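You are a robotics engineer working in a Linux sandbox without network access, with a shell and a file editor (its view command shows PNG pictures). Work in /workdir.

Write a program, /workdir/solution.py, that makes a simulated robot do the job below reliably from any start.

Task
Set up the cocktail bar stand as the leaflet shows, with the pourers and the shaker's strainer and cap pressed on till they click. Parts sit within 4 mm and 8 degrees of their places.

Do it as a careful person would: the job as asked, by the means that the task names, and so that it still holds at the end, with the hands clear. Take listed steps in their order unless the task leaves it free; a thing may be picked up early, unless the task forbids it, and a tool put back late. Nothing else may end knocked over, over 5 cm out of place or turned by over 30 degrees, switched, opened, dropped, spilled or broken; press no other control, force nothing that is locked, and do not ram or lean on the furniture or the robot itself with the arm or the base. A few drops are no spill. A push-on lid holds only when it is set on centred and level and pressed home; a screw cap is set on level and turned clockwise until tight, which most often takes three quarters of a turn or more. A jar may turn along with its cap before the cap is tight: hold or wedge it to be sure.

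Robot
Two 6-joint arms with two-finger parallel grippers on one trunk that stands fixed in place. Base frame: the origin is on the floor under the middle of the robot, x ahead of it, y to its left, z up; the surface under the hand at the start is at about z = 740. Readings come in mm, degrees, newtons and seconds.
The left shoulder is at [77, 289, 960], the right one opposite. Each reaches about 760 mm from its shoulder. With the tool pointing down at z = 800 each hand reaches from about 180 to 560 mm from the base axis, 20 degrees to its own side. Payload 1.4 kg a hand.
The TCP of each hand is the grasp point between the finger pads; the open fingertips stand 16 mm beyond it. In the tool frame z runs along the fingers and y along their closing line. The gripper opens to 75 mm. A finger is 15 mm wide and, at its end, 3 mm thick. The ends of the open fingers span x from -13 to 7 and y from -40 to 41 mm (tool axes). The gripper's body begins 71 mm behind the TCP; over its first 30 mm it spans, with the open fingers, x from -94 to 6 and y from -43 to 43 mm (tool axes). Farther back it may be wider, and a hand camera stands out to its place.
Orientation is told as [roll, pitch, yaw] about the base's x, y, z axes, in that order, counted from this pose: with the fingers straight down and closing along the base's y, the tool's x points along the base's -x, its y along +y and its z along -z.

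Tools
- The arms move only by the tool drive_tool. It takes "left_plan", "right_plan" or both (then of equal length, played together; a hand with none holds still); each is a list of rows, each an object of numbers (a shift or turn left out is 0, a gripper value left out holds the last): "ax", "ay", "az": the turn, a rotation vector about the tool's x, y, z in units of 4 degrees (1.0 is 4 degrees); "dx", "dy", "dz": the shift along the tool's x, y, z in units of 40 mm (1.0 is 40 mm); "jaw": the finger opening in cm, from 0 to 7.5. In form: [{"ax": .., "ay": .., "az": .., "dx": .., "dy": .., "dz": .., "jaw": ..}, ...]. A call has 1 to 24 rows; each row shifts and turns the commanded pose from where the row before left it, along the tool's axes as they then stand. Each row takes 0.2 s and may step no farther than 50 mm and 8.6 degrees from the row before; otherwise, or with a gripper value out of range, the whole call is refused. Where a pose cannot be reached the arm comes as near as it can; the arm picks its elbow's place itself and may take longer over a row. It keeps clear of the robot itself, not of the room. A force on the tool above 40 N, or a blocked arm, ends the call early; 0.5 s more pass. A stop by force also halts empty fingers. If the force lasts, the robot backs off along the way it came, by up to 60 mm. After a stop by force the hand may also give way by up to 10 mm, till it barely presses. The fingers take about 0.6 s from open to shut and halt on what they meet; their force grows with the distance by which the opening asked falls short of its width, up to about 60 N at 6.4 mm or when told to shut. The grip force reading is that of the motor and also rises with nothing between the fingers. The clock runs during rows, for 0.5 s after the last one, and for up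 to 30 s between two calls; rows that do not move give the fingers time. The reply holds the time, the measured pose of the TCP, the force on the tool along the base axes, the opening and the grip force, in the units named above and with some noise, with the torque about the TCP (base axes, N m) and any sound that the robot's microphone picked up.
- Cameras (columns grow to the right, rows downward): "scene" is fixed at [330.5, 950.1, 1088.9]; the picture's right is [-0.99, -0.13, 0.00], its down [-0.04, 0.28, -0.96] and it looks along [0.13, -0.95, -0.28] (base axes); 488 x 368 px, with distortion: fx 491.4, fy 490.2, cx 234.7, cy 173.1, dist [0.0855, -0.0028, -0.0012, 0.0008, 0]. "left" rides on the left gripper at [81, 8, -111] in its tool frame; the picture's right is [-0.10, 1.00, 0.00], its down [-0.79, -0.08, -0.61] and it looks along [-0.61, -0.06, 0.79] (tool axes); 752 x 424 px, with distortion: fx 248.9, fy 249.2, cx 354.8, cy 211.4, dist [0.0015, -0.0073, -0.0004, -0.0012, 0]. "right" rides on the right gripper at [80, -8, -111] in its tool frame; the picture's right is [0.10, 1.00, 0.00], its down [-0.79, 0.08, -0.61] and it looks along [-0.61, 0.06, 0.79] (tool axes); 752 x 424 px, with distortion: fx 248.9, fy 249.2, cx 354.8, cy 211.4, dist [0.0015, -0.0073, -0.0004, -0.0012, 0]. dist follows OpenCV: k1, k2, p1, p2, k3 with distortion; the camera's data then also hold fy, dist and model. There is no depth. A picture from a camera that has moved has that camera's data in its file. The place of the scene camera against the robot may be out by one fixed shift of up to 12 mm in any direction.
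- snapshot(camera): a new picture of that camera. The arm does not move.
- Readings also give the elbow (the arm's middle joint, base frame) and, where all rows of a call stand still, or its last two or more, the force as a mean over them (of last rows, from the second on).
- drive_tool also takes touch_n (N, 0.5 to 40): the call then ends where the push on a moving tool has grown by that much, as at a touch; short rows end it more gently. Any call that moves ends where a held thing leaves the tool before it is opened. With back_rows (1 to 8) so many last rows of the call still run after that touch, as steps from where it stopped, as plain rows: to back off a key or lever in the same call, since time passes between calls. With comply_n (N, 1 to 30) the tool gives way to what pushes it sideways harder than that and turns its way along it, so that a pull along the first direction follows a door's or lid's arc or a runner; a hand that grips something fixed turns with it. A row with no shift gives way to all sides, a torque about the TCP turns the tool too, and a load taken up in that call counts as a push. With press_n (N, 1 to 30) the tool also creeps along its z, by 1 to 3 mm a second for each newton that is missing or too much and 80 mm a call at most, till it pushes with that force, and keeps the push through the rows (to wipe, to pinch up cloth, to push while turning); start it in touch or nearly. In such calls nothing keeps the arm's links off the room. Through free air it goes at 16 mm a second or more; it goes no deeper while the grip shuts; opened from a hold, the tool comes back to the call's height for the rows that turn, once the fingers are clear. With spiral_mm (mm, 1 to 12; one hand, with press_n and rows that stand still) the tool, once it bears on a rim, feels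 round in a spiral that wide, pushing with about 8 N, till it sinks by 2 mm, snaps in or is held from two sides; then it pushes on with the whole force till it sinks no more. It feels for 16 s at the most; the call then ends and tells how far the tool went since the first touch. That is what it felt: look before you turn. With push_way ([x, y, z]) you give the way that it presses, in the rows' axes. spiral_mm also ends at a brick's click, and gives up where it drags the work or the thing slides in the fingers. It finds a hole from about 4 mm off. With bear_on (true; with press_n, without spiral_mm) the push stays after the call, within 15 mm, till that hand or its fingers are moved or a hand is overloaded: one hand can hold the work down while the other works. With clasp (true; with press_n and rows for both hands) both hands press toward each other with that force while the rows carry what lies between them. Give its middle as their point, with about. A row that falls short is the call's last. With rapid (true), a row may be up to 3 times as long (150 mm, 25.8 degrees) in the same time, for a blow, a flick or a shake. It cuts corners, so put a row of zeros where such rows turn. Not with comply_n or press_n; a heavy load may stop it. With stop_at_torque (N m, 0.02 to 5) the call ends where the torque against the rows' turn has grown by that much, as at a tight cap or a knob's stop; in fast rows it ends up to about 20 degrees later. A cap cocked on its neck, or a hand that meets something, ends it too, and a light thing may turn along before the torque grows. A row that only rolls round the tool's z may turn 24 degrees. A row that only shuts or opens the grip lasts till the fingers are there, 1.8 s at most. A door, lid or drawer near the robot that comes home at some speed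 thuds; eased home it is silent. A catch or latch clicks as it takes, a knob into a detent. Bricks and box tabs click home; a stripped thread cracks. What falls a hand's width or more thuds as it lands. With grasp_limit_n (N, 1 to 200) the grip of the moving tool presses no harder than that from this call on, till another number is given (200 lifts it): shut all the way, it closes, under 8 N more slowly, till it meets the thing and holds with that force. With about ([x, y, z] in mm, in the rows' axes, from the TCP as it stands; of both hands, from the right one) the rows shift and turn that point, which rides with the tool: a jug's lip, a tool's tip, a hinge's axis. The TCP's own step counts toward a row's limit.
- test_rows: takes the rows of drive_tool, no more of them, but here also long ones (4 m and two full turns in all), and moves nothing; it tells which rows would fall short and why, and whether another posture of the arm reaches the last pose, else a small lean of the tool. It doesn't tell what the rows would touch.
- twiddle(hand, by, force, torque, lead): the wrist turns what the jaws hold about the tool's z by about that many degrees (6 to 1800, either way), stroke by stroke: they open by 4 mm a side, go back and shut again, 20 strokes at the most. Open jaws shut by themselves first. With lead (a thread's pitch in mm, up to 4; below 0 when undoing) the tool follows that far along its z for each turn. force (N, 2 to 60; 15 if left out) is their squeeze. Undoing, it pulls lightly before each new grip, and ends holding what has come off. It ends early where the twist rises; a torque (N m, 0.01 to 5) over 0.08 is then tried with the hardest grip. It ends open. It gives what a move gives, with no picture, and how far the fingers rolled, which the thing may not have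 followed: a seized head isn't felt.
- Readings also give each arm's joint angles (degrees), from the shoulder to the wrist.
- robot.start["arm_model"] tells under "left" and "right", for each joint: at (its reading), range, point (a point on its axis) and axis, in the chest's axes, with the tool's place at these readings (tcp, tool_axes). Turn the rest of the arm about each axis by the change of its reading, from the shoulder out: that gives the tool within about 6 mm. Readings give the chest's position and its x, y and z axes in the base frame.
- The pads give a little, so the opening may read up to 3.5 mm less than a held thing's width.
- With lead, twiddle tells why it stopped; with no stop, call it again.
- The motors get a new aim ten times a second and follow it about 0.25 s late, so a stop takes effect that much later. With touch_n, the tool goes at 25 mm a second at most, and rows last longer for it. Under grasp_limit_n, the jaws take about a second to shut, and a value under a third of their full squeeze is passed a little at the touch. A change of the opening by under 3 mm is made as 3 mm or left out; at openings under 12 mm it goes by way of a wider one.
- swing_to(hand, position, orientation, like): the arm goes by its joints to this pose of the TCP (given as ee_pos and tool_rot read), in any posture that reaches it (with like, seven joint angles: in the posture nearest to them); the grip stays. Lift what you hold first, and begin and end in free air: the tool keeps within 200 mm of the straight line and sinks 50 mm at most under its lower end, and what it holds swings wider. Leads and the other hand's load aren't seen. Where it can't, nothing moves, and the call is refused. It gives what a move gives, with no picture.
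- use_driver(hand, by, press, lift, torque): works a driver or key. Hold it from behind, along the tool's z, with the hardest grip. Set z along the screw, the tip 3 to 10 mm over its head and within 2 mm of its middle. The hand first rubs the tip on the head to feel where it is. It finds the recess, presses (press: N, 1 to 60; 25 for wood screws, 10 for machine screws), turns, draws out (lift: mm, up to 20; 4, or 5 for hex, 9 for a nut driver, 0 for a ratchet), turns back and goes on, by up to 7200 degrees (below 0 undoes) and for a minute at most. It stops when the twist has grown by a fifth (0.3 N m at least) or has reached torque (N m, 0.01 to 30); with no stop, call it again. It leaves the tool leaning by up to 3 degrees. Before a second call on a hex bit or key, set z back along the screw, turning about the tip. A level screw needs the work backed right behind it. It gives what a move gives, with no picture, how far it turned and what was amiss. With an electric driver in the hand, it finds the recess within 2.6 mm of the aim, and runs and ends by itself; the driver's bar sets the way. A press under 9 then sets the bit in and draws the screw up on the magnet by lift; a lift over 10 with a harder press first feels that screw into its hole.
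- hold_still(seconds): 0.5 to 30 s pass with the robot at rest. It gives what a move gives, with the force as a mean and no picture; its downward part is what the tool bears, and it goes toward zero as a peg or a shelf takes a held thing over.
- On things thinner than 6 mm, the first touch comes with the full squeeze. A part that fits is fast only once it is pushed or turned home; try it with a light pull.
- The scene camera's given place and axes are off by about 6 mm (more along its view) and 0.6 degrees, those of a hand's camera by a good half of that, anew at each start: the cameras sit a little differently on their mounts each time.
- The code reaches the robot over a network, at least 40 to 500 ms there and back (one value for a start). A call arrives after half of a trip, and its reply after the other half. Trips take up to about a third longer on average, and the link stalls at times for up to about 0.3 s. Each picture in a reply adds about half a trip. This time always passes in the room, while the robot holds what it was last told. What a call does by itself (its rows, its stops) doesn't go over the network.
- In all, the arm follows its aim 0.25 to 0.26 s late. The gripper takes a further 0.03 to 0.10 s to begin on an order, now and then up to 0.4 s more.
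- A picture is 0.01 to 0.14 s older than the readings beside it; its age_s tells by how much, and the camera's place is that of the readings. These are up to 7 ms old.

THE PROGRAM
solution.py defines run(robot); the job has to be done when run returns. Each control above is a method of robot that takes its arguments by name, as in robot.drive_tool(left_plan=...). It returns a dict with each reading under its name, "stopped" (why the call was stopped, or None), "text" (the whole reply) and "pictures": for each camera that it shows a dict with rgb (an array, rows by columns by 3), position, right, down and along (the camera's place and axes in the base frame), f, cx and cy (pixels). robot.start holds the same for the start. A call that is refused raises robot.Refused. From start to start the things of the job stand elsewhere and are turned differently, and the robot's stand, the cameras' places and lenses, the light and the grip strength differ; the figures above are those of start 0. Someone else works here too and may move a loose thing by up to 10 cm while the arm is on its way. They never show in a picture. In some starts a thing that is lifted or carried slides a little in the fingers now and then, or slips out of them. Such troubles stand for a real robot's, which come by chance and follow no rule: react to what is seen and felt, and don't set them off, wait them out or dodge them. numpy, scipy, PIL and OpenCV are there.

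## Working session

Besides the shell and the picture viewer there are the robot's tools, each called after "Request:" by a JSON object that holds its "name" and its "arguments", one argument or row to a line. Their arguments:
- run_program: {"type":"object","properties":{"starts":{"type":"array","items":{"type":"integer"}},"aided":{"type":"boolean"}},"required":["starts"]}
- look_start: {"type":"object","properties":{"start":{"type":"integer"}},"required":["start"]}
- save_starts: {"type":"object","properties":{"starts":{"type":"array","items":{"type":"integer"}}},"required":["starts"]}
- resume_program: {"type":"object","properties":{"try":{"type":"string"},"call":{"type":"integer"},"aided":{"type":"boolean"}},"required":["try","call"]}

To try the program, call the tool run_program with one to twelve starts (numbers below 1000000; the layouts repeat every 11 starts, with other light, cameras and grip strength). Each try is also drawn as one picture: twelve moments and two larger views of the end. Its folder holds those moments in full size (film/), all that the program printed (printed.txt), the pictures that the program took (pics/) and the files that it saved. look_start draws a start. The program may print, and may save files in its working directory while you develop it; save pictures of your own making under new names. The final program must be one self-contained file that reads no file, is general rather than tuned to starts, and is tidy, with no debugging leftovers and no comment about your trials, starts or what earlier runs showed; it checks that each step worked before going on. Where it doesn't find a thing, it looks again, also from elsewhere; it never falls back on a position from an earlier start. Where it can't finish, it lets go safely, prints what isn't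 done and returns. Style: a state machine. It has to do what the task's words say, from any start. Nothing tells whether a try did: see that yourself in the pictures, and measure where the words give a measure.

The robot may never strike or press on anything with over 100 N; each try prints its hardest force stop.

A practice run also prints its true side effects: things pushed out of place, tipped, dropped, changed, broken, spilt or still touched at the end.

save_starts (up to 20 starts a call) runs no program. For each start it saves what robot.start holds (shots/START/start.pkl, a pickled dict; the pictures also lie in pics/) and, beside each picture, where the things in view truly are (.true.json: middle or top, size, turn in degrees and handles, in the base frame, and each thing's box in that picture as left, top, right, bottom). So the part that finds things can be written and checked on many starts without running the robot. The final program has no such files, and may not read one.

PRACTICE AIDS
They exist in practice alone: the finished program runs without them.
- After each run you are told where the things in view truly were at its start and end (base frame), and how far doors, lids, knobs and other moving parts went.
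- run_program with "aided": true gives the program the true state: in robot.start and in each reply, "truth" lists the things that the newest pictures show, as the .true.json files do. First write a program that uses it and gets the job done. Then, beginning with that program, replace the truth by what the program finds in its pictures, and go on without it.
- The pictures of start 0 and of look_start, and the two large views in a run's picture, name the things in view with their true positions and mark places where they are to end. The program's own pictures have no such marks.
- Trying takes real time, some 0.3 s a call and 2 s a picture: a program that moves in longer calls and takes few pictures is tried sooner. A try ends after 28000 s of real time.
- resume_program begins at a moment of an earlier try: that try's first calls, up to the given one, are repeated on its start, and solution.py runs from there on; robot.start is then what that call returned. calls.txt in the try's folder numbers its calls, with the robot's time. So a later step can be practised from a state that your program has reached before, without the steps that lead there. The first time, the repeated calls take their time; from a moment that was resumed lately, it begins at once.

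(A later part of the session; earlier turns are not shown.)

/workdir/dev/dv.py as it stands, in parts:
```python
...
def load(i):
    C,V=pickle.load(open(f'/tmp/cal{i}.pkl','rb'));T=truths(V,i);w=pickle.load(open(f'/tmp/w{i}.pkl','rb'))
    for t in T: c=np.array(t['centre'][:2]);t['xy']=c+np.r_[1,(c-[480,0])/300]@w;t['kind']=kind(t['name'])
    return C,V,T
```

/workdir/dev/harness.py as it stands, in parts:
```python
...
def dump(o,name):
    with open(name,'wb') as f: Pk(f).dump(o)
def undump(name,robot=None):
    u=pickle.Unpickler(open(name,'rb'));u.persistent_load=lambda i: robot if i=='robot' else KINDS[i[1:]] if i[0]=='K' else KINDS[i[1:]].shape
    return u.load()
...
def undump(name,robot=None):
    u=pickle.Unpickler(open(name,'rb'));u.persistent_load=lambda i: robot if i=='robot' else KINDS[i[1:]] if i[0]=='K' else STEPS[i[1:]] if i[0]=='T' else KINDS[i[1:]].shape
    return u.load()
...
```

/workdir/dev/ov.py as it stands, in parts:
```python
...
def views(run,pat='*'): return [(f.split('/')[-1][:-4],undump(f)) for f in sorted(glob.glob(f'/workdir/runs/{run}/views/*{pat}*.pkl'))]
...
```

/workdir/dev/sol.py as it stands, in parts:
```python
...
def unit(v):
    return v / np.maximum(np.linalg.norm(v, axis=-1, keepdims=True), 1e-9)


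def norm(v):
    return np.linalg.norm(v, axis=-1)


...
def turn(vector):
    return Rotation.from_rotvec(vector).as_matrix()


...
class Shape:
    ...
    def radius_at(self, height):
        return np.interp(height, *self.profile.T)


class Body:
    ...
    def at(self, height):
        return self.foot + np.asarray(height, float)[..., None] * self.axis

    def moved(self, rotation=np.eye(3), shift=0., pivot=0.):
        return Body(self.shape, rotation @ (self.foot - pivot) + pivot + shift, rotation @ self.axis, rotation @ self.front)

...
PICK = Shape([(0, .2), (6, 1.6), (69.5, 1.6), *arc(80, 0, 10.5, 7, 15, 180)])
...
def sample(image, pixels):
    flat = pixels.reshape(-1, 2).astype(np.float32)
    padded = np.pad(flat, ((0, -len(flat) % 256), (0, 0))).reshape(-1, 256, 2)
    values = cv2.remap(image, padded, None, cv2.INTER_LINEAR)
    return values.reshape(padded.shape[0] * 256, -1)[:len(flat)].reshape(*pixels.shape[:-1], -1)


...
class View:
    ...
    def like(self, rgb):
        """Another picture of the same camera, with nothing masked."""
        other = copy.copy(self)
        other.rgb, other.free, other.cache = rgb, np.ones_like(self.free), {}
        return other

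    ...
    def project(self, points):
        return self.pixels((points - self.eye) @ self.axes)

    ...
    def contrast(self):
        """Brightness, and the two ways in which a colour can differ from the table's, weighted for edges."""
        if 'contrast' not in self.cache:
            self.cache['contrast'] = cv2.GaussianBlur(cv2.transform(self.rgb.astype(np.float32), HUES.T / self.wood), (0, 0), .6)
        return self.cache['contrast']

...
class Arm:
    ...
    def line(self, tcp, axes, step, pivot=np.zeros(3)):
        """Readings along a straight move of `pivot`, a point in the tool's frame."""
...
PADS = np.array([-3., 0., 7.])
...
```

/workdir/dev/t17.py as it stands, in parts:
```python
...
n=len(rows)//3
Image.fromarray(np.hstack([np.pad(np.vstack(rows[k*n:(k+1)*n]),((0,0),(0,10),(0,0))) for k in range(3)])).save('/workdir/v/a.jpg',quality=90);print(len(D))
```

```bash
cd /workdir/dev; cat src/j_handle.py; cat py; cat ed.py
```

```text
# ---------------------------------------------------------------- close looks

PADS = np.array([-3., 0., 7.])


def spot_check(world, part, view, slack):
    """The resting part as a close view shows it; None unless it is there within `slack` mm."""
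    height, spread = part.kind.heights[-1], resting_spread(part.body)
    ray = unit(part.body.at(height) - view.eye)
    # A level view cannot tell how far off the part is.
    spread[3:5, 3:5] -= spread[3, 3] * np.outer(ray[:2], ray[:2]) * np.clip(.95 - 4 * ray[2] ** 2, 0, 1)
    seen, _, found = sight(view, part.kind, part.body, world.solids(part), spread)
    return seen if found and norm(seen.at(height) - part.body.at(height)) < slack else None


def from_hand(arm, view):
    """The same picture, posed in the tool's frame."""
    view = view.like(view.rgb)
    view.eye, view.axes = arm.calibration.mount[arm.side]
    return view


def refit_held(world, part, held, view, proof):
    """Where a part sits in the hand, in the tool's frame.

    It is taken to have swung between the pads if that fits much better, and to have slid if that fits `proof` times as well.
    """
    arm, solids = world.active, world.solids(part)
    own, (tcp, axes) = from_hand(arm, view), arm.calibration.tool(arm.side, view.joints)
    masked = copy.copy(own)
    masked.free, masked.cache = view.free, {}

    def hidden(points):
        return behind_hand(view.opening, own.eye, points) | hidden_by(solids, view.eye, tcp + points @ axes.T)

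    def fit(start, spread, doubt):
        body, _, found = fit_body(own, start, spread, PADS, hidden)
        return found * (.15 + max(masked.colour_fill(body, part.kind.colour, 1), 0)) / doubt, body

    down = np.r_[0, 0, 0, unit(-axes[2] * [1, 0, 1])]
    loose, hinged = (spread_along(np.eye(3), [.015, swing, .015], [shift, .5, shift]) for swing, shift in ((.02, 1.8), (.04, .6)))
    fits = [fit(held, loose, 1)] + [fit(held.moved(turn([0, swing, 0]), 0, PADS), hinged, 1.7) for swing in (-.2, -.1, .1, .2)]
    if proof:
        fits += [fit(held.moved(shift=slide * down[3:]), loose + 4 * np.outer(down, down), proof) for slide in range(-15, 36, 5) if slide]
    best = int(np.argmax([fit[0] for fit in fits]))  #dbg
    say('    in hand', round(fits[0][0], 3), *(['SWUNG' if best < 5 else 'SLID', round(fits[best][0], 3)] if best else []))  #dbg
    return max(fits, key=lambda fit: fit[0])[1]


def tip_stations(world, arm, part, held, axes):
    """Three places of the TCP, apart from each other, where the camera sees a held pin's tip against the bare stand."""
    stand, eye = world.stand, axes @ arm.calibration.mount[arm.side][0]
    rays = unit(held.at([0, -8, 12, 24]) @ axes.T - eye)
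    along, back = np.mgrid[-150:151:10, 40:101:15].reshape(2, -1, 1)
    tcp = stand.origin - 62 * stand.axes[:, 0] + along * stand.axes[:, 1] - back * rays[0] - axes @ held.foot
    axes = np.array([axes] * len(tcp))
    joints = arm.joints_for(tcp, axes)
    good = joint_room(joints) > 1.5
    tcp, back, eyes = tcp[good], back[good, 0], tcp[good] + eye
    gaps, _ = clearance(world.obstacles(part), arm.side, joints[good], tcp, axes[good], np.vstack([hand_balls(arm.opening), held.balls()]))
    grounds = eyes[:, None] + rays * ((stand.origin[2] - eyes[:, 2:]) / rays[:, 2])[..., None]
    clutter = hidden_by(world.solids(part)[1:], np.repeat(eyes, len(rays), axis=0), grounds.reshape(-1, 3), 8).reshape(-1, len(rays))
    costs = (clutter | ~stand.under(grounds)).sum(1) + (18 - gaps).clip(0) - back / 60 + norm(tcp - arm.pose[0]) / 120
    stations = []
    while len(stations) < 3 and (costs < 12).any():
        stations.append(tcp[costs.argmin()])
        costs = costs + 99 * (norm(grounds[:, 0] - grounds[costs.argmin(), 0]) < 9)
    return sorted(stations, key=lambda station: station[1])


def refit_tip(arm, held, views):
    """A held pin, swung about its head to where its rod ends. The rod must show bright against the dark stand."""
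    eye, length = arm.calibration.mount[arm.side][0], (PADS - held.foot) @ held.axis
    head, width = held.at(length), held.shape.radius_at(20) + 1.4
    side = unit(np.cross(held.axis, eye - head))
    heights, offsets = np.mgrid[-34:46:.5, -12:12:.2]
    places = held.at(heights) + (offsets * (1 - heights / length))[..., None] * side

    def ridge(view):
        left, middle, right = (cv2.blur(np.log(sample(view.contrast(), view.project(places + shift * side))[..., 0] + .05), (5, 3))
                               for shift in (-width, 0, width))
        return (middle - np.maximum(left, right)).clip(-.05, .25)

    total = np.cumsum(np.median([ridge(from_hand(arm, view)) for view in views], axis=0), axis=0)
    ends = np.arange(16, len(total) - 44)
    score = (total[ends + 44] - total[ends]) / 44 + (total[ends + 16] - 2 * total[ends] + total[ends - 16]) / 16
    score -= .03 * np.hypot(heights[ends] / 12, offsets[ends] / 6)
    row, column = np.unravel_index(score.argmax(), score.shape)
    say('    tip score', round(score.max(), 2))  #dbg
    if score.max() < .06:
        return held
    ray = unit(places[ends[row], column] - eye)
    nearest = (head - eye) @ ray
    tip = eye + ray * (nearest + np.sqrt(max(length ** 2 + nearest ** 2 - norm(head - eye) ** 2, 0)))
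    return held.moved(turn(np.cross(held.axis, unit(head - tip))), 0, head)


def sight_label(world, part):
    """The bottle, facing as close views of its label's edges show."""
    body = part.body
    outs = heading(np.array([-LABEL_REACH, LABEL_REACH])) @ body.axes.T

    def sides(eyes):
        toward = unit(eyes - body.middle)
        return (toward @ outs.T).max(1) > .8 * np.sqrt(1 - (toward @ body.axis) ** 2).clip(.55)

    views = world.look_at(body.at(LABEL_HEIGHTS.mean()) + body.shape.radius * outs, 2, distances=(170, 260), height=70, sides=sides)
    for view in views:
        seen = spot_check(world, part, view, 10) or body
        view.eye = view.eye + body.middle - seen.middle
        say('    label view', ang(find_label([view], body, world.solids(part), 4).axes @ body.axes.T))  #dbg
    return find_label(views, body, world.solids(part), 4) if views else body


def find_place(world, part, spot, held, view):
    """The body that the held part will be in its socket, where this view shows that."""
    twist, _, found = world.fit_stand(view, part, held)
    shift = (twist[3:] + np.cross(twist[:3], spot.body.foot - world.stand.origin)) * (found > .15)
    say('    stand', shift, round(found, 2))  #dbg
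    if found < .3 and world.follow_stand([view], part, held):
        raise Trouble('the stand has been moved')
    if spot.rim:
        rim = spot.rim.moved(shift=shift)
        others = [held.carried(*world.calibration.tool(view.side, view.joints))]
        others += [solid for solid in world.solids(part) if solid is not spot.rim]
        top = rim.at(rim.shape.length)
        seen, _, found = fit_body(view, rim, spread_along(np.eye(3), [.005] * 3, [1.2, 1.2, .2]), top,
                                  lambda points: hidden_by(others, view.eye, points), (2, 1.2))
        say('    rim', seen.at(rim.shape.length) - top, round(found, 2))  #dbg
        shift = shift + (seen.at(rim.shape.length) - top) * (found > .2)
    return spot.body.moved(shift=shift)


def square_up(world, view):
    """Pose a view anew, so that it shows the stand in its known place."""
    twist, _, found = world.fit_stand(view)
    if found > .2:
        back = turn(-twist[:3])
        view.eye, view.axes = world.stand.origin + back @ (view.eye - world.stand.origin - twist[3:]), back @ view.axes
    return found > .2
#!/bin/bash
PYTHONPATH=/workdir/dev:$PYTHONPATH exec python3 "$@"
def sub(f,a,b,n=1):
    import glob
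    f=glob.glob('/workdir/dev/src/'+f+'*')[0];s=open(f).read(); assert s.count(a)>=1,(f,a); open(f,'w').write(s.replace(a,b) if n==0 else s.replace(a,b,n))
```

```bash
cd /workdir; ls runs/046_start141 | head -20; ls runs/046_start141 | grep -c tip_; grep -n "def keep" -A14 dev/src/*.py dev/*.py | head -40; ls dev/t*.py
```

```text
calls.txt
cps
film
film.png
pics
printed.txt
solution.py
truthlog.pkl
views
0
dev/harness.py:35:def keep(view,tag,**extra):
dev/harness.py-36-    v=copy.copy(view);v.cache={};v.truth=truth.R.last_truth;v.call=truth.R.n;v.__dict__.update(extra);os.makedirs('views',exist_ok=True);keep.n+=1
dev/harness.py-37-    dump(v,f'views/{keep.n:03d}_{tag}.pkl')
dev/harness.py-38-keep.n=0
dev/harness.py-39-def tkind(n): return n.split()[0] if 'bottle' in n else n.split()[-1]
dev/harness.py-40-def truth_of(R,kind,near=None):
dev/harness.py-41-    L=[t for t in R.last_truth or [] if tkind(t['name'])==kind]
dev/harness.py-42-    if near is not None: L=sorted(L,key=lambda t:norm(np.array(t['centre'])-near))[:1]
dev/harness.py-43-    return [(t['centre'],'tilt',t['tilt'],'yaw',t['yaw'],t['foot_top_z']) for t in L]
dev/harness.py-44-
dev/harness.py-45-def ang(R): return np.degrees(turn_of(R))
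dev/harness.py-46-def perr(arm,tcp,axes,point=np.zeros(3)):
dev/harness.py-47-    p,A=arm.pose;return (p+A@point-tcp-axes@point).round(1),ang(A@axes.T).round(1)
dev/harness.py-48-def truth(kind,body):
dev/harness.py-49-    L=[t for t in truth.R.last_truth or [] if tkind(t['name'])==kind.name]
dev/t.py
dev/t1.py
dev/t10.py
dev/t11.py
dev/t12.py
dev/t13.py
dev/t14.py
dev/t15.py
dev/t16.py
dev/t17.py
dev/t18.py
dev/t19.py
dev/t2.py
dev/t20.py
dev/t3.py
dev/t4.py
dev/t5.py
dev/t6.py
dev/t7.py
dev/t8.py
dev/t9.py
dev/tl.py
dev/tr.py
dev/truecam.py
```

```bash
cd /workdir; ls runs/046_start141/views | grep tip_ | tr '\n' ' ' | cut -c1-900; echo; grep -l "tip_" dev/*.py; sed -n 1,34p dev/harness.py; sed -n 48,70p dev/harness.py; cat dev/src/c_view.py | sed -n 1,125p
```

```text
070_tip_pick.pkl 071_tip_pick.pkl 072_tip_pick.pkl 073_tip_pick.pkl 074_tip_pick.pkl 075_tip_pick.pkl 076_tip_pick.pkl 077_tip_pick.pkl 078_tip_pick.pkl 079_tip_pick.pkl 080_tip_pick.pkl 081_tip_pick.pkl 082_tip_pick.pkl 083_tip_pick.pkl 084_tip_pick.pkl 085_tip_pick.pkl 086_tip_pick.pkl 087_tip_pick.pkl 098_tip_pick.pkl 099_tip_pick.pkl 100_tip_pick.pkl 101_tip_pick.pkl 102_tip_pick.pkl 103_tip_pick.pkl 104_tip_pick.pkl 105_tip_pick.pkl 106_tip_pick.pkl 112_tip_pick.pkl 113_tip_pick.pkl 114_tip_pick.pkl 115_tip_pick.pkl 116_tip_pick.pkl 117_tip_pick.pkl 118_tip_pick.pkl 119_tip_pick.pkl 120_tip_pick.pkl 121_tip_pick.pkl 122_tip_pick.pkl 123_tip_pick.pkl 124_tip_pick.pkl 125_tip_pick.pkl 126_tip_pick.pkl 127_tip_pick.pkl 128_tip_pick.pkl 129_tip_pick.pkl 130_tip_pick.pkl 131_tip_pick.pkl 132_tip_pick.pkl 133_tip_pick.pkl 134_tip_pick.pkl 135_tip_pick.pkl 136_tip_pick.pkl 137_tip_pick.pkl

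dev/final_sol.py
dev/pl.py
dev/sol.py
dev/t9.py
import sys,os,pickle,time,traceback
sys.path.insert(0,'/workdir/dev')
from sol import *
import sol
np.set_printoptions(precision=1,suppress=True,linewidth=170)
class Proxy:
    def __init__(s,robot): s._r=robot;s.n=0;s.start=robot.start;s.Refused=robot.Refused;s.log=[];s.truth={};s.clock=0;s.note(robot.start)
    def note(s,r):
        s.clock=r.get('clock',s.clock);s.last_truth=r.get('truth') or getattr(s,'last_truth',None)
        if r.get('truth'): s.log.append((s.n,s.clock,[(t['name'],t['centre'],t['tilt'],t['yaw']) for t in r['truth']]))
    def __getattr__(s,k):
        if k.startswith('_'): raise AttributeError(k)
        f=getattr(s._r,k)
        def call(**kw):
            s.n+=1;r=f(**kw);s.note(r)
            if k!='snapshot':
                ex={a:b for a,b in r.items() if b and type(s._r).__name__!='Fake' and not any(w in a for w in ('ee_pos','tool_rot','contact_force','wrist_torque','width','joint angles','elbow','chest','truth','text','stops so far','pictures','clock','allow','gripper_force','mean'))}
                if ex: print('   ! call',s.n,k,ex)
            return r
        return call
class Pk(pickle.Pickler):
    def persistent_id(s,o):
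        if isinstance(o,Proxy): return 'robot'
        if isinstance(o,Kind): return 'K'+o.name
        if isinstance(o,Shape): return next(('S'+k.name for k in KINDS.values() if k.shape is o),None)
def dump(o,name):
    with open(name,'wb') as f: Pk(f).dump(o)
def undump(name,robot=None):
    u=pickle.Unpickler(open(name,'rb'));u.persistent_load=lambda i: robot if i=='robot' else KINDS[i[1:]] if i[0]=='K' else KINDS[i[1:]].shape
    return u.load()
def checkpoint(R,o,tag):
    dump((R.n,o),f'cp_{tag}.pkl');print(f'CHECKPOINT {tag} call {R.n} clock {R.clock}')
def restore(R,run,tag):
    R.n,o=undump(f'/workdir/runs/{run}/cp_{tag}.pkl',R);return o
def truth(kind,body):
    L=[t for t in truth.R.last_truth or [] if tkind(t['name'])==kind.name]
    if not L: return ''
    t=min(L,key=lambda t:norm(np.array(t['centre'])-body.middle));return f"T{(np.array(t['centre'])-body.middle).round().astype(int).tolist()} z{t['foot_top_z']} tilt{t['tilt']} yaw{t['yaw']}"
def say(*a): print(*a)
for _k in ('ang','perr','truth','say','keep'): setattr(sol,_k,globals()[_k])
class Pk(Pk):
    def persistent_id(s,o):
        if isinstance(o,Step): return 'T'+o.name
        if isinstance(o,Shape) and not any(k.shape is o for k in KINDS.values()): return None
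        return super().persistent_id(o)
def undump(name,robot=None):
    u=pickle.Unpickler(open(name,'rb'));u.persistent_load=lambda i: robot if i=='robot' else KINDS[i[1:]] if i[0]=='K' else STEPS[i[1:]] if i[0]=='T' else KINDS[i[1:]].shape
    return u.load()
def proxy(robot): truth.R=Proxy(robot);return truth.R
def resume(R,run,n):
    R.n,(job,state)=undump(f'/workdir/runs/{run}/cps/{n}.pkl',R);return job,getattr(job,state)
def mark(R,job,state):
    os.makedirs('cps',exist_ok=True);dump((R.n,(job,state.__name__)),f'cps/{R.n}.pkl');print(f'[{R.n} {R.clock:.0f}s] {state.__name__}')

def summary(R,job):
    pickle.dump(R.log,open('truthlog.pkl','wb'))
    print('setbacks',{k:v for k,v in job.setbacks.items() if v},'calls',R.n,'clock',R.clock)


# ---------------------------------------------------------------- pictures and edge fitting

EDGE_NOISE = .7
HUES = np.array([[1 / 3, 1 / 3, 1 / 3], [1.6, -1.6, 0], [.5, .5, -1]]).T


def sample(image, pixels):
    flat = pixels.reshape(-1, 2).astype(np.float32)
    padded = np.pad(flat, ((0, -len(flat) % 256), (0, 0))).reshape(-1, 256, 2)
    values = cv2.remap(image, padded, None, cv2.INTER_LINEAR)
    return values.reshape(padded.shape[0] * 256, -1)[:len(flat)].reshape(*pixels.shape[:-1], -1)


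def edge_field(contrast, faint=.035):
    """Edge strength, from 0 to 1, times (cos, sin) of twice the gradient's angle."""
    light = 8 * (cv2.blur(contrast[..., 0], (7, 7))[..., None] + .3)
    gx, gy = cv2.Sobel(contrast, -1, 1, 0) / light, cv2.Sobel(contrast, -1, 0, 1) / light
    field = np.dstack([(gx * gx - gy * gy).sum(2), 2 * (gx * gy).sum(2)])
    return field / (norm(field)[..., None] + faint ** 2)


class View:
    """A picture of a hand's camera, with the best estimate of where the camera was."""

    def __init__(self, picture, side, joints, opening):
        self.rgb = np.ascontiguousarray(picture['rgb'][..., :3])
        self.focal = np.array([picture['f'], picture.get('fy', picture['f'])])
        self.centre = np.array([picture['cx'], picture['cy']])
        self.lens = np.array(picture.get('dist', np.zeros(5)))
        self.side, self.joints, self.opening = side, joints, opening
        self.eye = self.axes = self.free = self.wood = None
        self.cache = {}

    def like(self, rgb):
        """Another picture of the same camera, with nothing masked."""
        other = copy.copy(self)
        other.rgb, other.free, other.cache = rgb, np.ones_like(self.free), {}
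        return other

    def pixels(self, local):
        xy = local[..., :2] / np.maximum(local[..., 2:], 1.)
        x, y = xy[..., 0], xy[..., 1]
        r2 = np.minimum(x * x + y * y, 4.)
        k1, k2, p1, p2, k3 = self.lens
        gain = 1 + r2 * (k1 + r2 * (k2 + r2 * k3))
        return self.centre + self.focal * np.stack([x * gain + 2 * p1 * x * y + p2 * (r2 + 2 * x * x),
                                                    y * gain + 2 * p2 * x * y + p1 * (r2 + 2 * y * y)], -1)

    def project(self, points):
        return self.pixels((points - self.eye) @ self.axes)

    def mask_hand(self, mount_place, mount_axes):
        free = np.zeros(self.rgb.shape[:2], np.uint8)
        free[1:-1, 1:-1] = 1
        for piece in hand_outline(self.opening):
            corners = self.pixels((piece - mount_place) @ mount_axes)
            cv2.fillConvexPoly(free, cv2.convexHull(corners.round().astype(np.int32)), 0)
        self.free = cv2.erode(free, np.ones((7, 7), np.uint8))

    def shows(self, points):
        column, row = np.moveaxis(self.project(points).round(), -1, 0)
        height, width = self.free.shape
        inside = self.free[row.clip(0, height - 1).astype(int), column.clip(0, width - 1).astype(int)] > 0
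        return inside & (unit(points - self.eye) @ self.axes[:, 2] > .4)

    def learn_wood(self):
        """The table's colour in this picture; all other colours are told against it."""
        grid = np.mgrid[200:700:20, -500:560:20, TABLE:TABLE + 1].reshape(3, -1).T
        seen = self.shows(grid)
        colours = (sample(self.rgb, self.project(grid[seen])) if seen.sum() > 30 else self.rgb[::8, ::8].reshape(-1, 3)) + 1.
        colours = colours[colours.sum(1) >= np.percentile(colours.sum(1), 35)]
        self.wood = np.median(colours, 0)

    def contrast(self):
        """Brightness, and the two ways in which a colour can differ from the table's, weighted for edges."""
        if 'contrast' not in self.cache:
            self.cache['contrast'] = cv2.GaussianBlur(cv2.transform(self.rgb.astype(np.float32), HUES.T / self.wood), (0, 0), .6)
        return self.cache['contrast']

    def likeness(self, colour):
        """How much each pixel looks like one of the COLOURS, from 0 to 1."""
        if colour not in self.cache:
            image = self.contrast()
            hue = image[..., 1:] / (image[..., :1] + .1)
            *centre, wide, high = COLOURS[colour]
            match = np.exp(-.5 * (((hue - np.float32(centre)) / np.float32([wide, high])) ** 2).sum(2))
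            self.cache[colour] = cv2.GaussianBlur(match / (match + .25) * 1.25 * self.free, (0, 0), 1.2)
        return self.cache[colour]

    def colour_fill(self, body, colour, against):
        """How well a colour shows just inside a body's outline, less `against` times how well just outside."""
        if colour == 'steel':
            return .25
        mask, band, (height, radius) = np.zeros_like(self.free), np.ones((15, 15), np.uint8), body.shape.profile.T
        rings = self.project(body.at(height)[:, None] + radius[:, None, None] * heading(np.arange(24) * np.pi / 12) @ body.axes.T)
        for pair in zip(rings, rings[1:]):
            cv2.fillConvexPoly(mask, cv2.convexHull(np.vstack(pair).round().astype(np.int32)), 1)
        inside, outside = (mask - cv2.erode(mask, band)) * self.free, (cv2.dilate(mask, band) - mask) * self.free
        return (self.likeness(colour) * (inside / (inside.sum() + 30) - against * outside / (outside.sum() + 30))).sum()

    def edge_field(self, blur):
        if 'field' not in self.cache:
            self.cache['field'] = edge_field(self.contrast()) * self.free[..., None]
        if blur not in self.cache:
            self.cache[blur] = cv2.GaussianBlur(self.cache['field'], (0, 0), blur)
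        return self.cache[blur]

    def normals(self, points, ways):
        along = unit(self.project(points + .05 * ways) - self.project(points))
        return along[..., ::-1] * [1, -1]

    def motion(self, points, pivot):
        """How the points' pixels move with a turn about `pivot` and a shift of what they lie on."""
        shift = np.stack([self.project(points + .01 * step) - self.project(points) for step in np.eye(3)], -1) / .01
        return np.concatenate([np.cross((points - pivot)[:, None], shift), shift], -1)


def doubled(normals):
    x, y = normals[..., 0], normals[..., 1]
    return np.stack([x * x - y * y, 2 * x * y], -1)


def search_edges(view, points, ways, pivot, spread, blurs):
```

```bash
cd /workdir/dev; cat > t21.py <<'E'
import sys,glob
from harness import *
run=sys.argv[1];ids=[int(a) for a in sys.argv[2:]]
tiles=[]
for i in ids:
    v=undump(glob.glob(f'/workdir/runs/{run}/views/{i:03d}_*')[0])
    o=v.like(v.rgb);o.eye,o.axes=v.mount
    im=v.rgb.copy()
    c=o.project(v.was.at(25)).round().astype(int)
    x0,y0=max(c[0]-45,0),max(c[1]-60,0)
    k=4
    im=cv2.resize(np.ascontiguousarray(im[y0:y0+130,x0:x0+86]),None,fx=k,fy=k,interpolation=cv2.INTER_CUBIC)
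    for b,col in ((v.was,(0,255,0)),(v.held,(255,0,0))):
        p=(o.project(b.foot)-[x0,y0]+.5)*k
        cv2.line(im,(int(p[0]+16),int(p[1])),(int(p[0]+36),int(p[1])),col,1)
    cv2.putText(im,str(i),(3,15),0,.5,(255,255,0),1)
    t=np.zeros((130*k,86*k,3),np.uint8);t[:im.shape[0],:im.shape[1]]=im
    tiles.append(t)
while len(tiles)%4: tiles.append(0*tiles[0])
im=np.vstack([np.hstack(tiles[j:j+4]) for j in range(0,len(tiles),4)])
cv2.imwrite('/workdir/v/a.jpg',im[...,::-1],[1,88])
E
./py t21.py 046_start141 112 115 116 117 118 119 120 121
```

```text
(no output)
```

View /workdir/v/a.jpg

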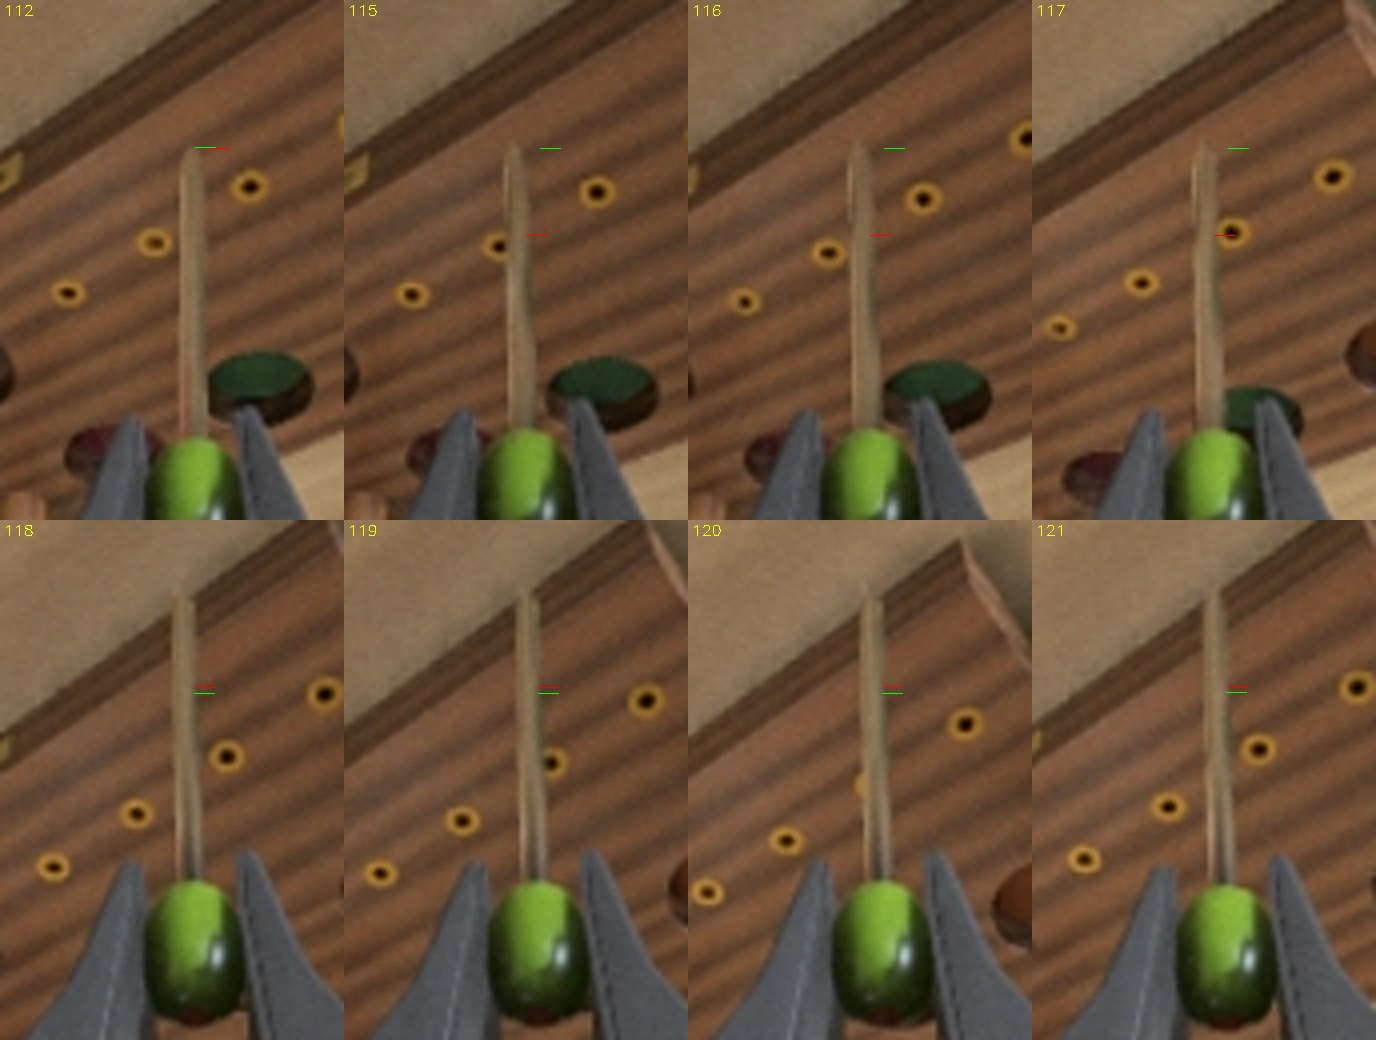

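```bash
cd /workdir/dev; cat t9.py; ls /workdir/runs/*/views/*tip_* | awk -F/ '{print $4}' | sort | uniq -c | awk '{printf "%s:%s ", $2,$1}'
```

```text
from harness import *
import mock
sol.say=lambda *a:0
R=proxy(mock.Fake(7));job,state=resume(R,'044_start117',416);w=job.world;step=job.step
part=[p for p in w.parts if p.kind is step.kind and not p.seat][0];b=part.body
print(b.middle,b.axis,'rack local',w.rack.local(b.middle),w.rack.origin,w.rack.yaw)
for p in w.parts:
    if norm(p.body.middle-b.middle)<200: print(p.kind.name,p.body.middle)
print([ (f.foot,f.shape.radius) for f in w.fixtures[3:]], w.leaflet.local(b.middle))
S=w.obstacles(part);arm=w.arms[1]
def rep(tag,S):
    G=GRIPS[POURER]+fingertip_grips(arm,b,S);c=np.array([stance_costs(arm,g,Spot(b),S) for g in G]);print(tag,c.min(1).round())
    k,s=np.unravel_index(c.argmin(),c.shape);tcp,ax=G[k].poses(b,SPINS[s]);j=arm.joints_for(tcp,ax)
    print('   held',G[k].held.axis,'z',ax[:,2],'y',ax[:,1],'joints',np.degrees(j),'room',joint_room(j).round(1),'gaps',[(type(x).__name__,clearance([x],'right',j[None],tcp[None],ax[None],G[k].balls)[0][0].round(1)) for x in S if clearance([x],'right',j[None],tcp[None],ax[None],G[k].balls)[0][0]<15],'h',clearance([],'right',j[None],tcp[None],ax[None],G[k].balls)[1])
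rep('all',S);rep('all',S)
rep('no picks',[s for s in S if getattr(s,'shape',0) is not PICK])
rep('no picks/rack',[s for s in S if getattr(s,'shape',0) is not PICK and s is not w.rack])
rep('none',[])
035_start1:10 035_start3:54 035_start5:13 036_start0:7 036_start1:7 036_start4:8 037_start0:39 037_start2:84 037_start3:36 037_start4:21 038_start10:36 038_start2:21 038_start4:24 038_start6:36 038_start7:123 040_start1:24 040_start16:39 040_start18:24 040_start21:30 040_start8:105 040_start9:30 043_start13:48 043_start14:21 043_start20:48 043_start27:21 043_start29:24 043_start32:36 044_start110:33 044_start111:18 044_start112:30 044_start113:33 044_start114:24 044_start115:36 044_start116:33 044_start117:42 044_start118:21 044_start119:33 044_start120:33 045_start117:30 045_start125:36 045_start127:33 045_start129:48 045_start130:33 046_start134:9 046_start139:21 046_start141:102 046_start142:30 
```

```bash
cd /workdir/dev; cat > t22.py <<'E'
import sys,glob,itertools
from harness import *
sol.say=lambda *a:0
class A: pass
def groups():
    for d in sorted(glob.glob('/workdir/runs/04[0-9]_*/views'))+sorted(glob.glob('/workdir/runs/038_*/views')):
        g=[];ids=[]
        for f in sorted(glob.glob(d+'/*tip_*')):
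            try: v=undump(f)
            except Exception as e: continue
            if not hasattr(v,'was'): continue
            if g and (norm(v.was.foot-g[0].was.foot)>1e-9 or len(g)==3): yield d.split('/')[3],ids,g;g=[];ids=[]
            g.append(v);ids.append(int(f.split('/')[-1][:3]))
        if g: yield d.split('/')[3],ids,g
def maps(held,views):
    eye=views[0].eye;length=(PADS-held.foot)@held.axis
    head,width=held.at(length),held.shape.radius_at(20)+1.4
    side=unit(np.cross(held.axis,eye-head))
    heights,offsets=np.mgrid[-34:46:.5,-12:12:.2]
    places=held.at(heights)+(offsets*(1-heights/length))[...,None]*side
    def ridge(view):
        left,middle,right=(cv2.blur(np.log(sample(view.contrast(),view.project(places+shift*side))[...,0]+.05),(5,3)) for shift in (-width,0,width))
        return (middle-np.maximum(left,right)).clip(-.05,.25)
    return np.median([ridge(v) for v in views],axis=0),heights,offsets,places
def old(R,heights,offsets):
    total=np.cumsum(R,0);ends=np.arange(16,len(total)-44)
    score=(total[ends+44]-total[ends])/44+(total[ends+16]-2*total[ends]+total[ends-16])/16
    score-=.03*np.hypot(heights[ends]/12,offsets[ends]/6)
    r,c=np.unravel_index(score.argmax(),score.shape);return ends[r],c,score.max()
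def mk(wide,n=16,w=1):
  def new(R,heights,offsets):
    total=np.cumsum(R,0);ends=np.arange(n,len(total)-44)
    beyond=cv2.dilate((total[ends]-total[ends-n])/n,np.ones((1,wide),np.uint8))
    score=(total[ends+44]-total[ends])/44+(total[ends+16]-total[ends])/16-w*beyond
    score-=.03*np.hypot(heights[ends]/12,offsets[ends]/6)
    r,c=np.unravel_index(score.argmax(),score.shape);return ends[r],c,score.max()
  return new
D={'old':old,'w15':mk(15),'w25':mk(25),'w41':mk(41),'w25x1.5':mk(25,16,1.5),'w25n24':mk(25,24),'w25x2':mk(25,16,2)}
if __name__=='__main__':
    out=[]
    for run,ids,g in groups():
        own=[]
        for v in g:
            o=v.like(v.rgb);o.eye,o.axes=v.mount;own.append(o)
        was=g[0].was;length=(PADS-was.foot)@was.axis;head=was.at(length)
        res={k:[] for k in D}
        for sw,lat in ((0,0),(.1,0),(-.1,0),(0,1.),(0,-1.),(.05,-1.5),(-.05,1.5)):
            h=was.moved(turn([0,sw,0]),[0,lat,0],head)
            R,H,O,P=maps(h,own)
            for k,f in D.items():
                r,c,s=f(R,H,O);res[k].append([*own[0].project(P[r,c]),s])
        out.append((run,ids,was.shape is PICK,{k:np.array(v) for k,v in res.items()}))
    pickle.dump(out,open('/tmp/tips.pkl','wb'))
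    for pick in (True,False):
      for k in D:
        n=bad=bad0=0
        for run,ids,p,res in out:
            if p!=pick: continue
            ref=np.median(np.vstack([res[j][:,:2] for j in D if j!='old']),0)
            e=norm(res[k][:,:2]-ref);n+=1;bad+=(e>4).sum();bad0+=e[0]>4
        print(pick,k,n,'bad',bad,'bad0',bad0)
E
time ./py t22.py
```

```text
True old 370 bad 121 bad0 6
True w15 370 bad 73 bad0 1
True w25 370 bad 72 bad0 2
True w41 370 bad 71 bad0 2
True w25x1.5 370 bad 71 bad0 2
True w25n24 370 bad 80 bad0 4
True w25x2 370 bad 105 bad0 8
False old 86 bad 43 bad0 1
False w15 86 bad 28 bad0 0
False w25 86 bad 28 bad0 0
False w41 86 bad 24 bad0 0
False w25x1.5 86 bad 22 bad0 0
False w25n24 86 bad 37 bad0 0
False w25x2 86 bad 23 bad0 0
real	0m38.799s
user	0m33.968s
sys	0m0.761s
```

```bash
cd /workdir/dev; cat > t23.py <<'E'
from t22 import *
out=pickle.load(open('/tmp/tips.pkl','rb'))
k='w41'
tot=np.zeros(7)
for run,ids,p,res in out:
    ref=np.median(np.vstack([res[j][:,:2] for j in D if j!='old']),0)
    e=norm(res[k][:,:2]-ref);tot+=e>4
    if (e>4).sum()>=2 or e[0]>4: print(run,ids,p,(res[k][:,1]-ref[1]).round(),(res[k][:,2]*100).round())
print(tot)
E
./py t23.py
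```

```text
043_start13 [278, 279, 280] False [  0. -15.   4.  -0.  -0. -10.   0.] [24. 24.  4. 25. 24. 25. 25.]
043_start13 [281, 282, 283] False [ -0. -13.   6.   0.   0.  -9.   0.] [33. 25.  3. 32. 34. 26. 31.]
043_start20 [383, 384, 385] True [16. -0. 15. -0. 16. 16.  1.] [25. 24. 27. 25. 25. 23. 25.]
045_start117 [113, 113, 113] True [ 0. -0. 42. -0.  0. -1.  7.] [45. 48. 22. 45. 46. 48. 23.]
046_start141 [76, 77, 78] True [19. -1. 19. 19. 20. -1. 20.] [27. 27. 29. 26. 28. 27. 26.]
046_start141 [79, 80, 81] True [  0. -27.  21.   1.  -0.  -1.   1.] [26. 33. 24. 27. 26. 26. 25.]
046_start141 [82, 83, 84] True [  0. -30.  21.   0.  -0. -27.   1.] [23. 44. 26. 22. 23. 27. 20.]
046_start141 [85, 86, 87] True [  0. -40.   1.   0.   0.  -9.   1.] [24. 29. 28. 24. 23. 23. 26.]
046_start141 [115, 116, 117] True [ 0. -0. 16.  0. 16. 15.  0.] [28. 28. 28. 28. 28. 27. 26.]
046_start141 [118, 119, 120] True [  0. -19.  10.   0.   0. -19.  -0.] [26. 40. 24. 27. 26. 35. 25.]
046_start141 [121, 122, 123] True [  0. -22.   0.   0.   0. -20.   0.] [27. 42. 23. 27. 26. 28. 25.]
046_start141 [124, 125, 126] True [  0. -23.   0.   0.   0. -21.   0.] [28. 46. 24. 28. 27. 30. 26.]
046_start141 [127, 128, 129] True [ -0. -22.  14.   0.   0. -20.   0.] [29. 48. 26. 28. 28. 33. 26.]
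046_start141 [130, 131, 132] True [  0. -20.   3.   0.  -0. -20.   1.] [27. 42. 25. 27. 27. 39. 26.]
046_start141 [133, 134, 135] True [ -0. -22.  14.   0.   0. -19.   0.] [27. 45. 24. 27. 26. 29. 25.]
046_start141 [136, 137, 138] True [  0. -19.   1.  -0.   0. -19.   0.] [29. 43. 24. 28. 29. 40. 27.]
046_start141 [139, 140, 141] True [  0. -23.   1.   0.   0. -21.   2.] [27. 45. 24. 27. 27. 33. 25.]
046_start141 [142, 143, 144] True [  0. -24.   2.   0.  -0. -22.   1.] [26. 43. 24. 26. 25. 33. 25.]
046_start141 [148, 149, 150] True [  0. -24.   1.   0.   0. -22.   0.] [26. 40. 25. 26. 25. 35. 25.]
046_start141 [151, 152, 153] True [  0. -23.   0.   0.   0. -21.   0.] [27. 40. 26. 27. 27. 28. 27.]
046_start141 [154, 155, 156] True [  0. -24.   0.   0.  -0. -22.   0.] [27. 42. 24. 27. 27. 33. 26.]
046_start141 [157, 158, 159] True [  0. -24.   1.  -0.   0. -22.   0.] [27. 45. 25. 27. 26. 35. 26.]
046_start141 [160, 161, 162] True [  0. -25.   1.  -0.   0. -23.   0.] [27. 43. 26. 26. 26. 34. 26.]
046_start141 [163, 164, 165] True [  0. -23.  -0.   0.  -0. -20.   1.] [26. 41. 20. 27. 25. 25. 25.]
046_start141 [166, 167, 168] True [  0. -25.   0.  -0.   0. -23.   0.] [27. 45. 25. 27. 26. 35. 26.]
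046_start141 [169, 170, 171] True [  0. -25.   0.  -0.   0. -24.   0.] [27. 43. 26. 27. 27. 38. 27.]
046_start141 [172, 173, 174] True [  0. -25.   1.  -0.   0. -24.   0.] [29. 44. 27. 28. 28. 41. 28.]
046_start141 [175, 176, 177] True [ -0. -25.  24.  -1.   0. -24.   0.] [24. 42. 26. 24. 24. 35. 24.]
046_start141 [178, 179, 180] True [  0. -23.  -0.   2.  -0. -23.   3.] [23. 38. 21. 23. 23. 35. 22.]
046_start141 [181, 182, 183] True [ -0. -25.   2.   0.  -1. -23.   1.] [23. 44. 23. 23. 22. 33. 23.]
046_start141 [184, 185, 186] True [  0. -26.   0.  -0.   0. -26.   0.] [23. 41. 23. 22. 23. 39. 22.]
038_start7 [293, 294, 295] False [ -0. -17.  17.   0.   0.  -9.   9.] [ 7.  0. 31.  7.  7.  3. 13.]
[ 2. 31. 26.  1.  3. 29.  3.]
```

```bash
cd /workdir/dev; cat > t24.py <<'E'
from t22 import *
def maps(held,views):
    eye=views[0].eye;length=(PADS-held.foot)@held.axis
    head,width=held.at(length),held.shape.radius_at(20)+1.4
    side=unit(np.cross(held.axis,eye-head))
    heights,offsets=np.mgrid[-50:46:.5,-12:12:.2]
    places=held.at(heights)+(offsets*(1-heights/length))[...,None]*side
    def ridge(view):
        left,middle,right=(cv2.blur(np.log(sample(view.contrast(),view.project(places+shift*side))[...,0]+.05),(5,3)) for shift in (-width,0,width))
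        return (middle-np.maximum(left,right))
    return np.median([ridge(v) for v in views],axis=0),heights,offsets,places
def step(top,wide=41,w=1,a=1,pen=.03):
  def f(R,heights,offsets):
    R=R.clip(-.05,top)*(.25/top);n=16
    total=np.cumsum(R,0);ends=np.arange(n,len(total)-44)
    beyond=cv2.dilate((total[ends]-total[ends-n])/n,np.ones((1,wide),np.uint8))
    score=a*(total[ends+44]-total[ends])/44+(total[ends+16]-total[ends])/16-w*beyond
    score-=pen*np.hypot(heights[ends]/12,offsets[ends]/6)
    r,c=np.unravel_index(score.argmax(),score.shape);return ends[r],c,score.max()
  return f
def cum(top,t,lo=-.05,pen=.3):
  def f(R,heights,offsets):
    R=R.clip(lo,top)-t
    score=np.cumsum(R[::-1],0)[::-1]-pen*np.hypot(heights/12,offsets/6)
    r,c=np.unravel_index(score.argmax(),score.shape);return r,c,score.max()
  return f
D={'s25':step(.25),'s15':step(.15),'s10':step(.1),'s25a':step(.25,a=.4),'s15a':step(.15,a=.4),'s15w':step(.15,w=1.5),
   'c12':cum(.12,.035),'c15':cum(.15,.06),'c20':cum(.2,.06),'c10':cum(.1,.05)}
PERT=((0,0),(.1,0),(-.1,0),(0,1.),(0,-1.),(.05,-1.5),(-.05,1.5))
if __name__=='__main__':
    out=[]
    for run,ids,g in groups():
        own=[]
        for v in g:
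            o=v.like(v.rgb);o.eye,o.axes=v.mount;own.append(o)
        was=g[0].was;length=(PADS-was.foot)@was.axis;head=was.at(length)
        res={k:[] for k in D}
        for sw,lat in PERT:
            h=was.moved(turn([0,sw,0]),[0,lat,0],head)
            R,H,O,P=maps(h,own)
            for k,f in D.items():
                r,c,s=f(R,H,O);res[k].append([*own[0].project(P[r,c]),s])
        out.append((run,ids,was.shape is PICK,{k:np.array(v) for k,v in res.items()}))
    pickle.dump(out,open('/tmp/tips.pkl','wb'))
    for pick in (True,False):
      for k in D:
        n=bad=bad0=0;ee=[]
        for run,ids,p,res in out:
            if p!=pick: continue
            ref=np.median(np.vstack([res[j][:,:2] for j in D]),0)
            e=norm(res[k][:,:2]-ref);n+=1;bad+=(e>4).sum();bad0+=e[0]>4;ee.append(res[k][0,1]-ref[1])
        print(pick,k,n,'bad',bad,'bad0',bad0,'bias',np.median(ee).round(2),np.percentile(np.abs(ee),[80,95]).round(2).tolist())
E
time ./py t24.py
```

```text
True s25 370 bad 91 bad0 6 bias 0.27 [0.66, 1.52]
True s15 370 bad 61 bad0 2 bias -0.01 [0.37, 0.69]
True s10 370 bad 62 bad0 2 bias -0.17 [0.71, 1.12]
True s25a 370 bad 79 bad0 5 bias 0.19 [0.6, 1.17]
True s15a 370 bad 56 bad0 1 bias -0.02 [0.38, 0.72]
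True s15w 370 bad 57 bad0 1 bias -0.05 [0.44, 0.8]
True c12 370 bad 81 bad0 8 bias -0.41 [0.98, 1.97]
True c15 370 bad 95 bad0 8 bias -0.02 [0.65, 1.29]
True c20 370 bad 75 bad0 7 bias -0.0 [0.63, 1.13]
True c10 370 bad 333 bad0 38 bias -0.05 [1.02, 64.77]
False s25 86 bad 21 bad0 1 bias 0.0 [0.48, 0.94]
False s15 86 bad 18 bad0 1 bias -0.12 [0.48, 1.1]
False s10 86 bad 19 bad0 1 bias -0.27 [0.55, 1.18]
False s25a 86 bad 17 bad0 1 bias -0.0 [0.4, 0.9]
False s15a 86 bad 19 bad0 1 bias -0.17 [0.49, 1.1]
False s15w 86 bad 18 bad0 1 bias -0.2 [0.49, 1.18]
False c12 86 bad 131 bad0 17 bias 0.42 [3.05, 75.88]
False c15 86 bad 152 bad0 19 bias 0.45 [38.4, 84.51]
False c20 86 bad 132 bad0 17 bias 0.44 [1.66, 82.28]
False c10 86 bad 163 bad0 21 bias 0.44 [36.14, 83.97]
real	0m47.569s
user	0m47.205s
sys	0m0.395s
```

```bash
cd /workdir/dev; cat > t23.py <<'E'
from t24 import *
out=pickle.load(open('/tmp/tips.pkl','rb'))
k=sys.argv[1]
tot=np.zeros(7)
for run,ids,p,res in out:
    ref=np.median(np.vstack([res[j][:,:2] for j in D]),0)
    e=norm(res[k][:,:2]-ref);tot+=e>4
    if (e>4).sum()>=1 and not (run=='046_start141' and ids[0]>130): print(run,ids[0],int(p),(res[k][:,1]-ref[1]).round().astype(int),(res[k][:,2]*100).round().astype(int))
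print(tot)
E
./py t23.py s15a
```

```text
040_start1 135 0 [ 0  0 19  0  0  0  0] [36 36 25 36 36 38 31]
040_start16 123 0 [ 0  0 27  0  0  0  0] [28 29 10 27 28 31 24]
043_start13 278 0 [  0 -15  19   0   0  -8   0] [23 20  9 24 23 14 23]
043_start13 281 0 [  0 -12   6   0   0   0   0] [28 11  3 28 29 18 25]
043_start27 160 0 [0 0 8 0 0 0 1] [30 26 32 30 30 28 29]
044_start110 151 0 [ 0 -5  0  0  0  0  0] [34  8 33 34 34 31 36]
044_start110 154 0 [ 0  0 15  0  0  0  0] [36 34 27 37 36 36 32]
044_start113 138 0 [ 0 -4  0  0  0  0  0] [33 10 30 33 33 29 34]
045_start127 223 0 [-2 -1 -1 -2  0  0 -1] [35 35 36 36 35 35 37]
046_start141 73 1 [ 0  0 -4 -4  0  0 -4] [26 26 23 26 25 25 26]
046_start141 79 1 [  1 -29   2   0   0 -29   2] [22 34 18 22 22 32 21]
046_start141 82 1 [ 0  0 30  0  0  0 30] [31 35 12 31 31 33 13]
046_start141 85 1 [  5 -27   5   5  -1 -27   5] [13 29 15 13 13 17 15]
046_start141 118 1 [ 0  0 31  0  0  0 26] [17 24 10 17 17 21 10]
046_start141 121 1 [ 0 -1 32  0  0 -1 27] [20 30 10 20 19 26 10]
046_start141 124 1 [ 0  0 33  0  0  0 28] [30 35 10 29 30 33  9]
046_start141 127 1 [ 0  0 33  0  0  0 28] [31 37 10 32 31 34  9]
046_start141 130 1 [ 0 -1 29  0  0  0 24] [22 29 10 22 22 26  9]
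038_start7 293 0 [-57 -83   8 -57 -57 -70   0] [ 0  0 18  0  0  0  2]
[ 2.  7. 32.  2.  2.  5. 25.]
```

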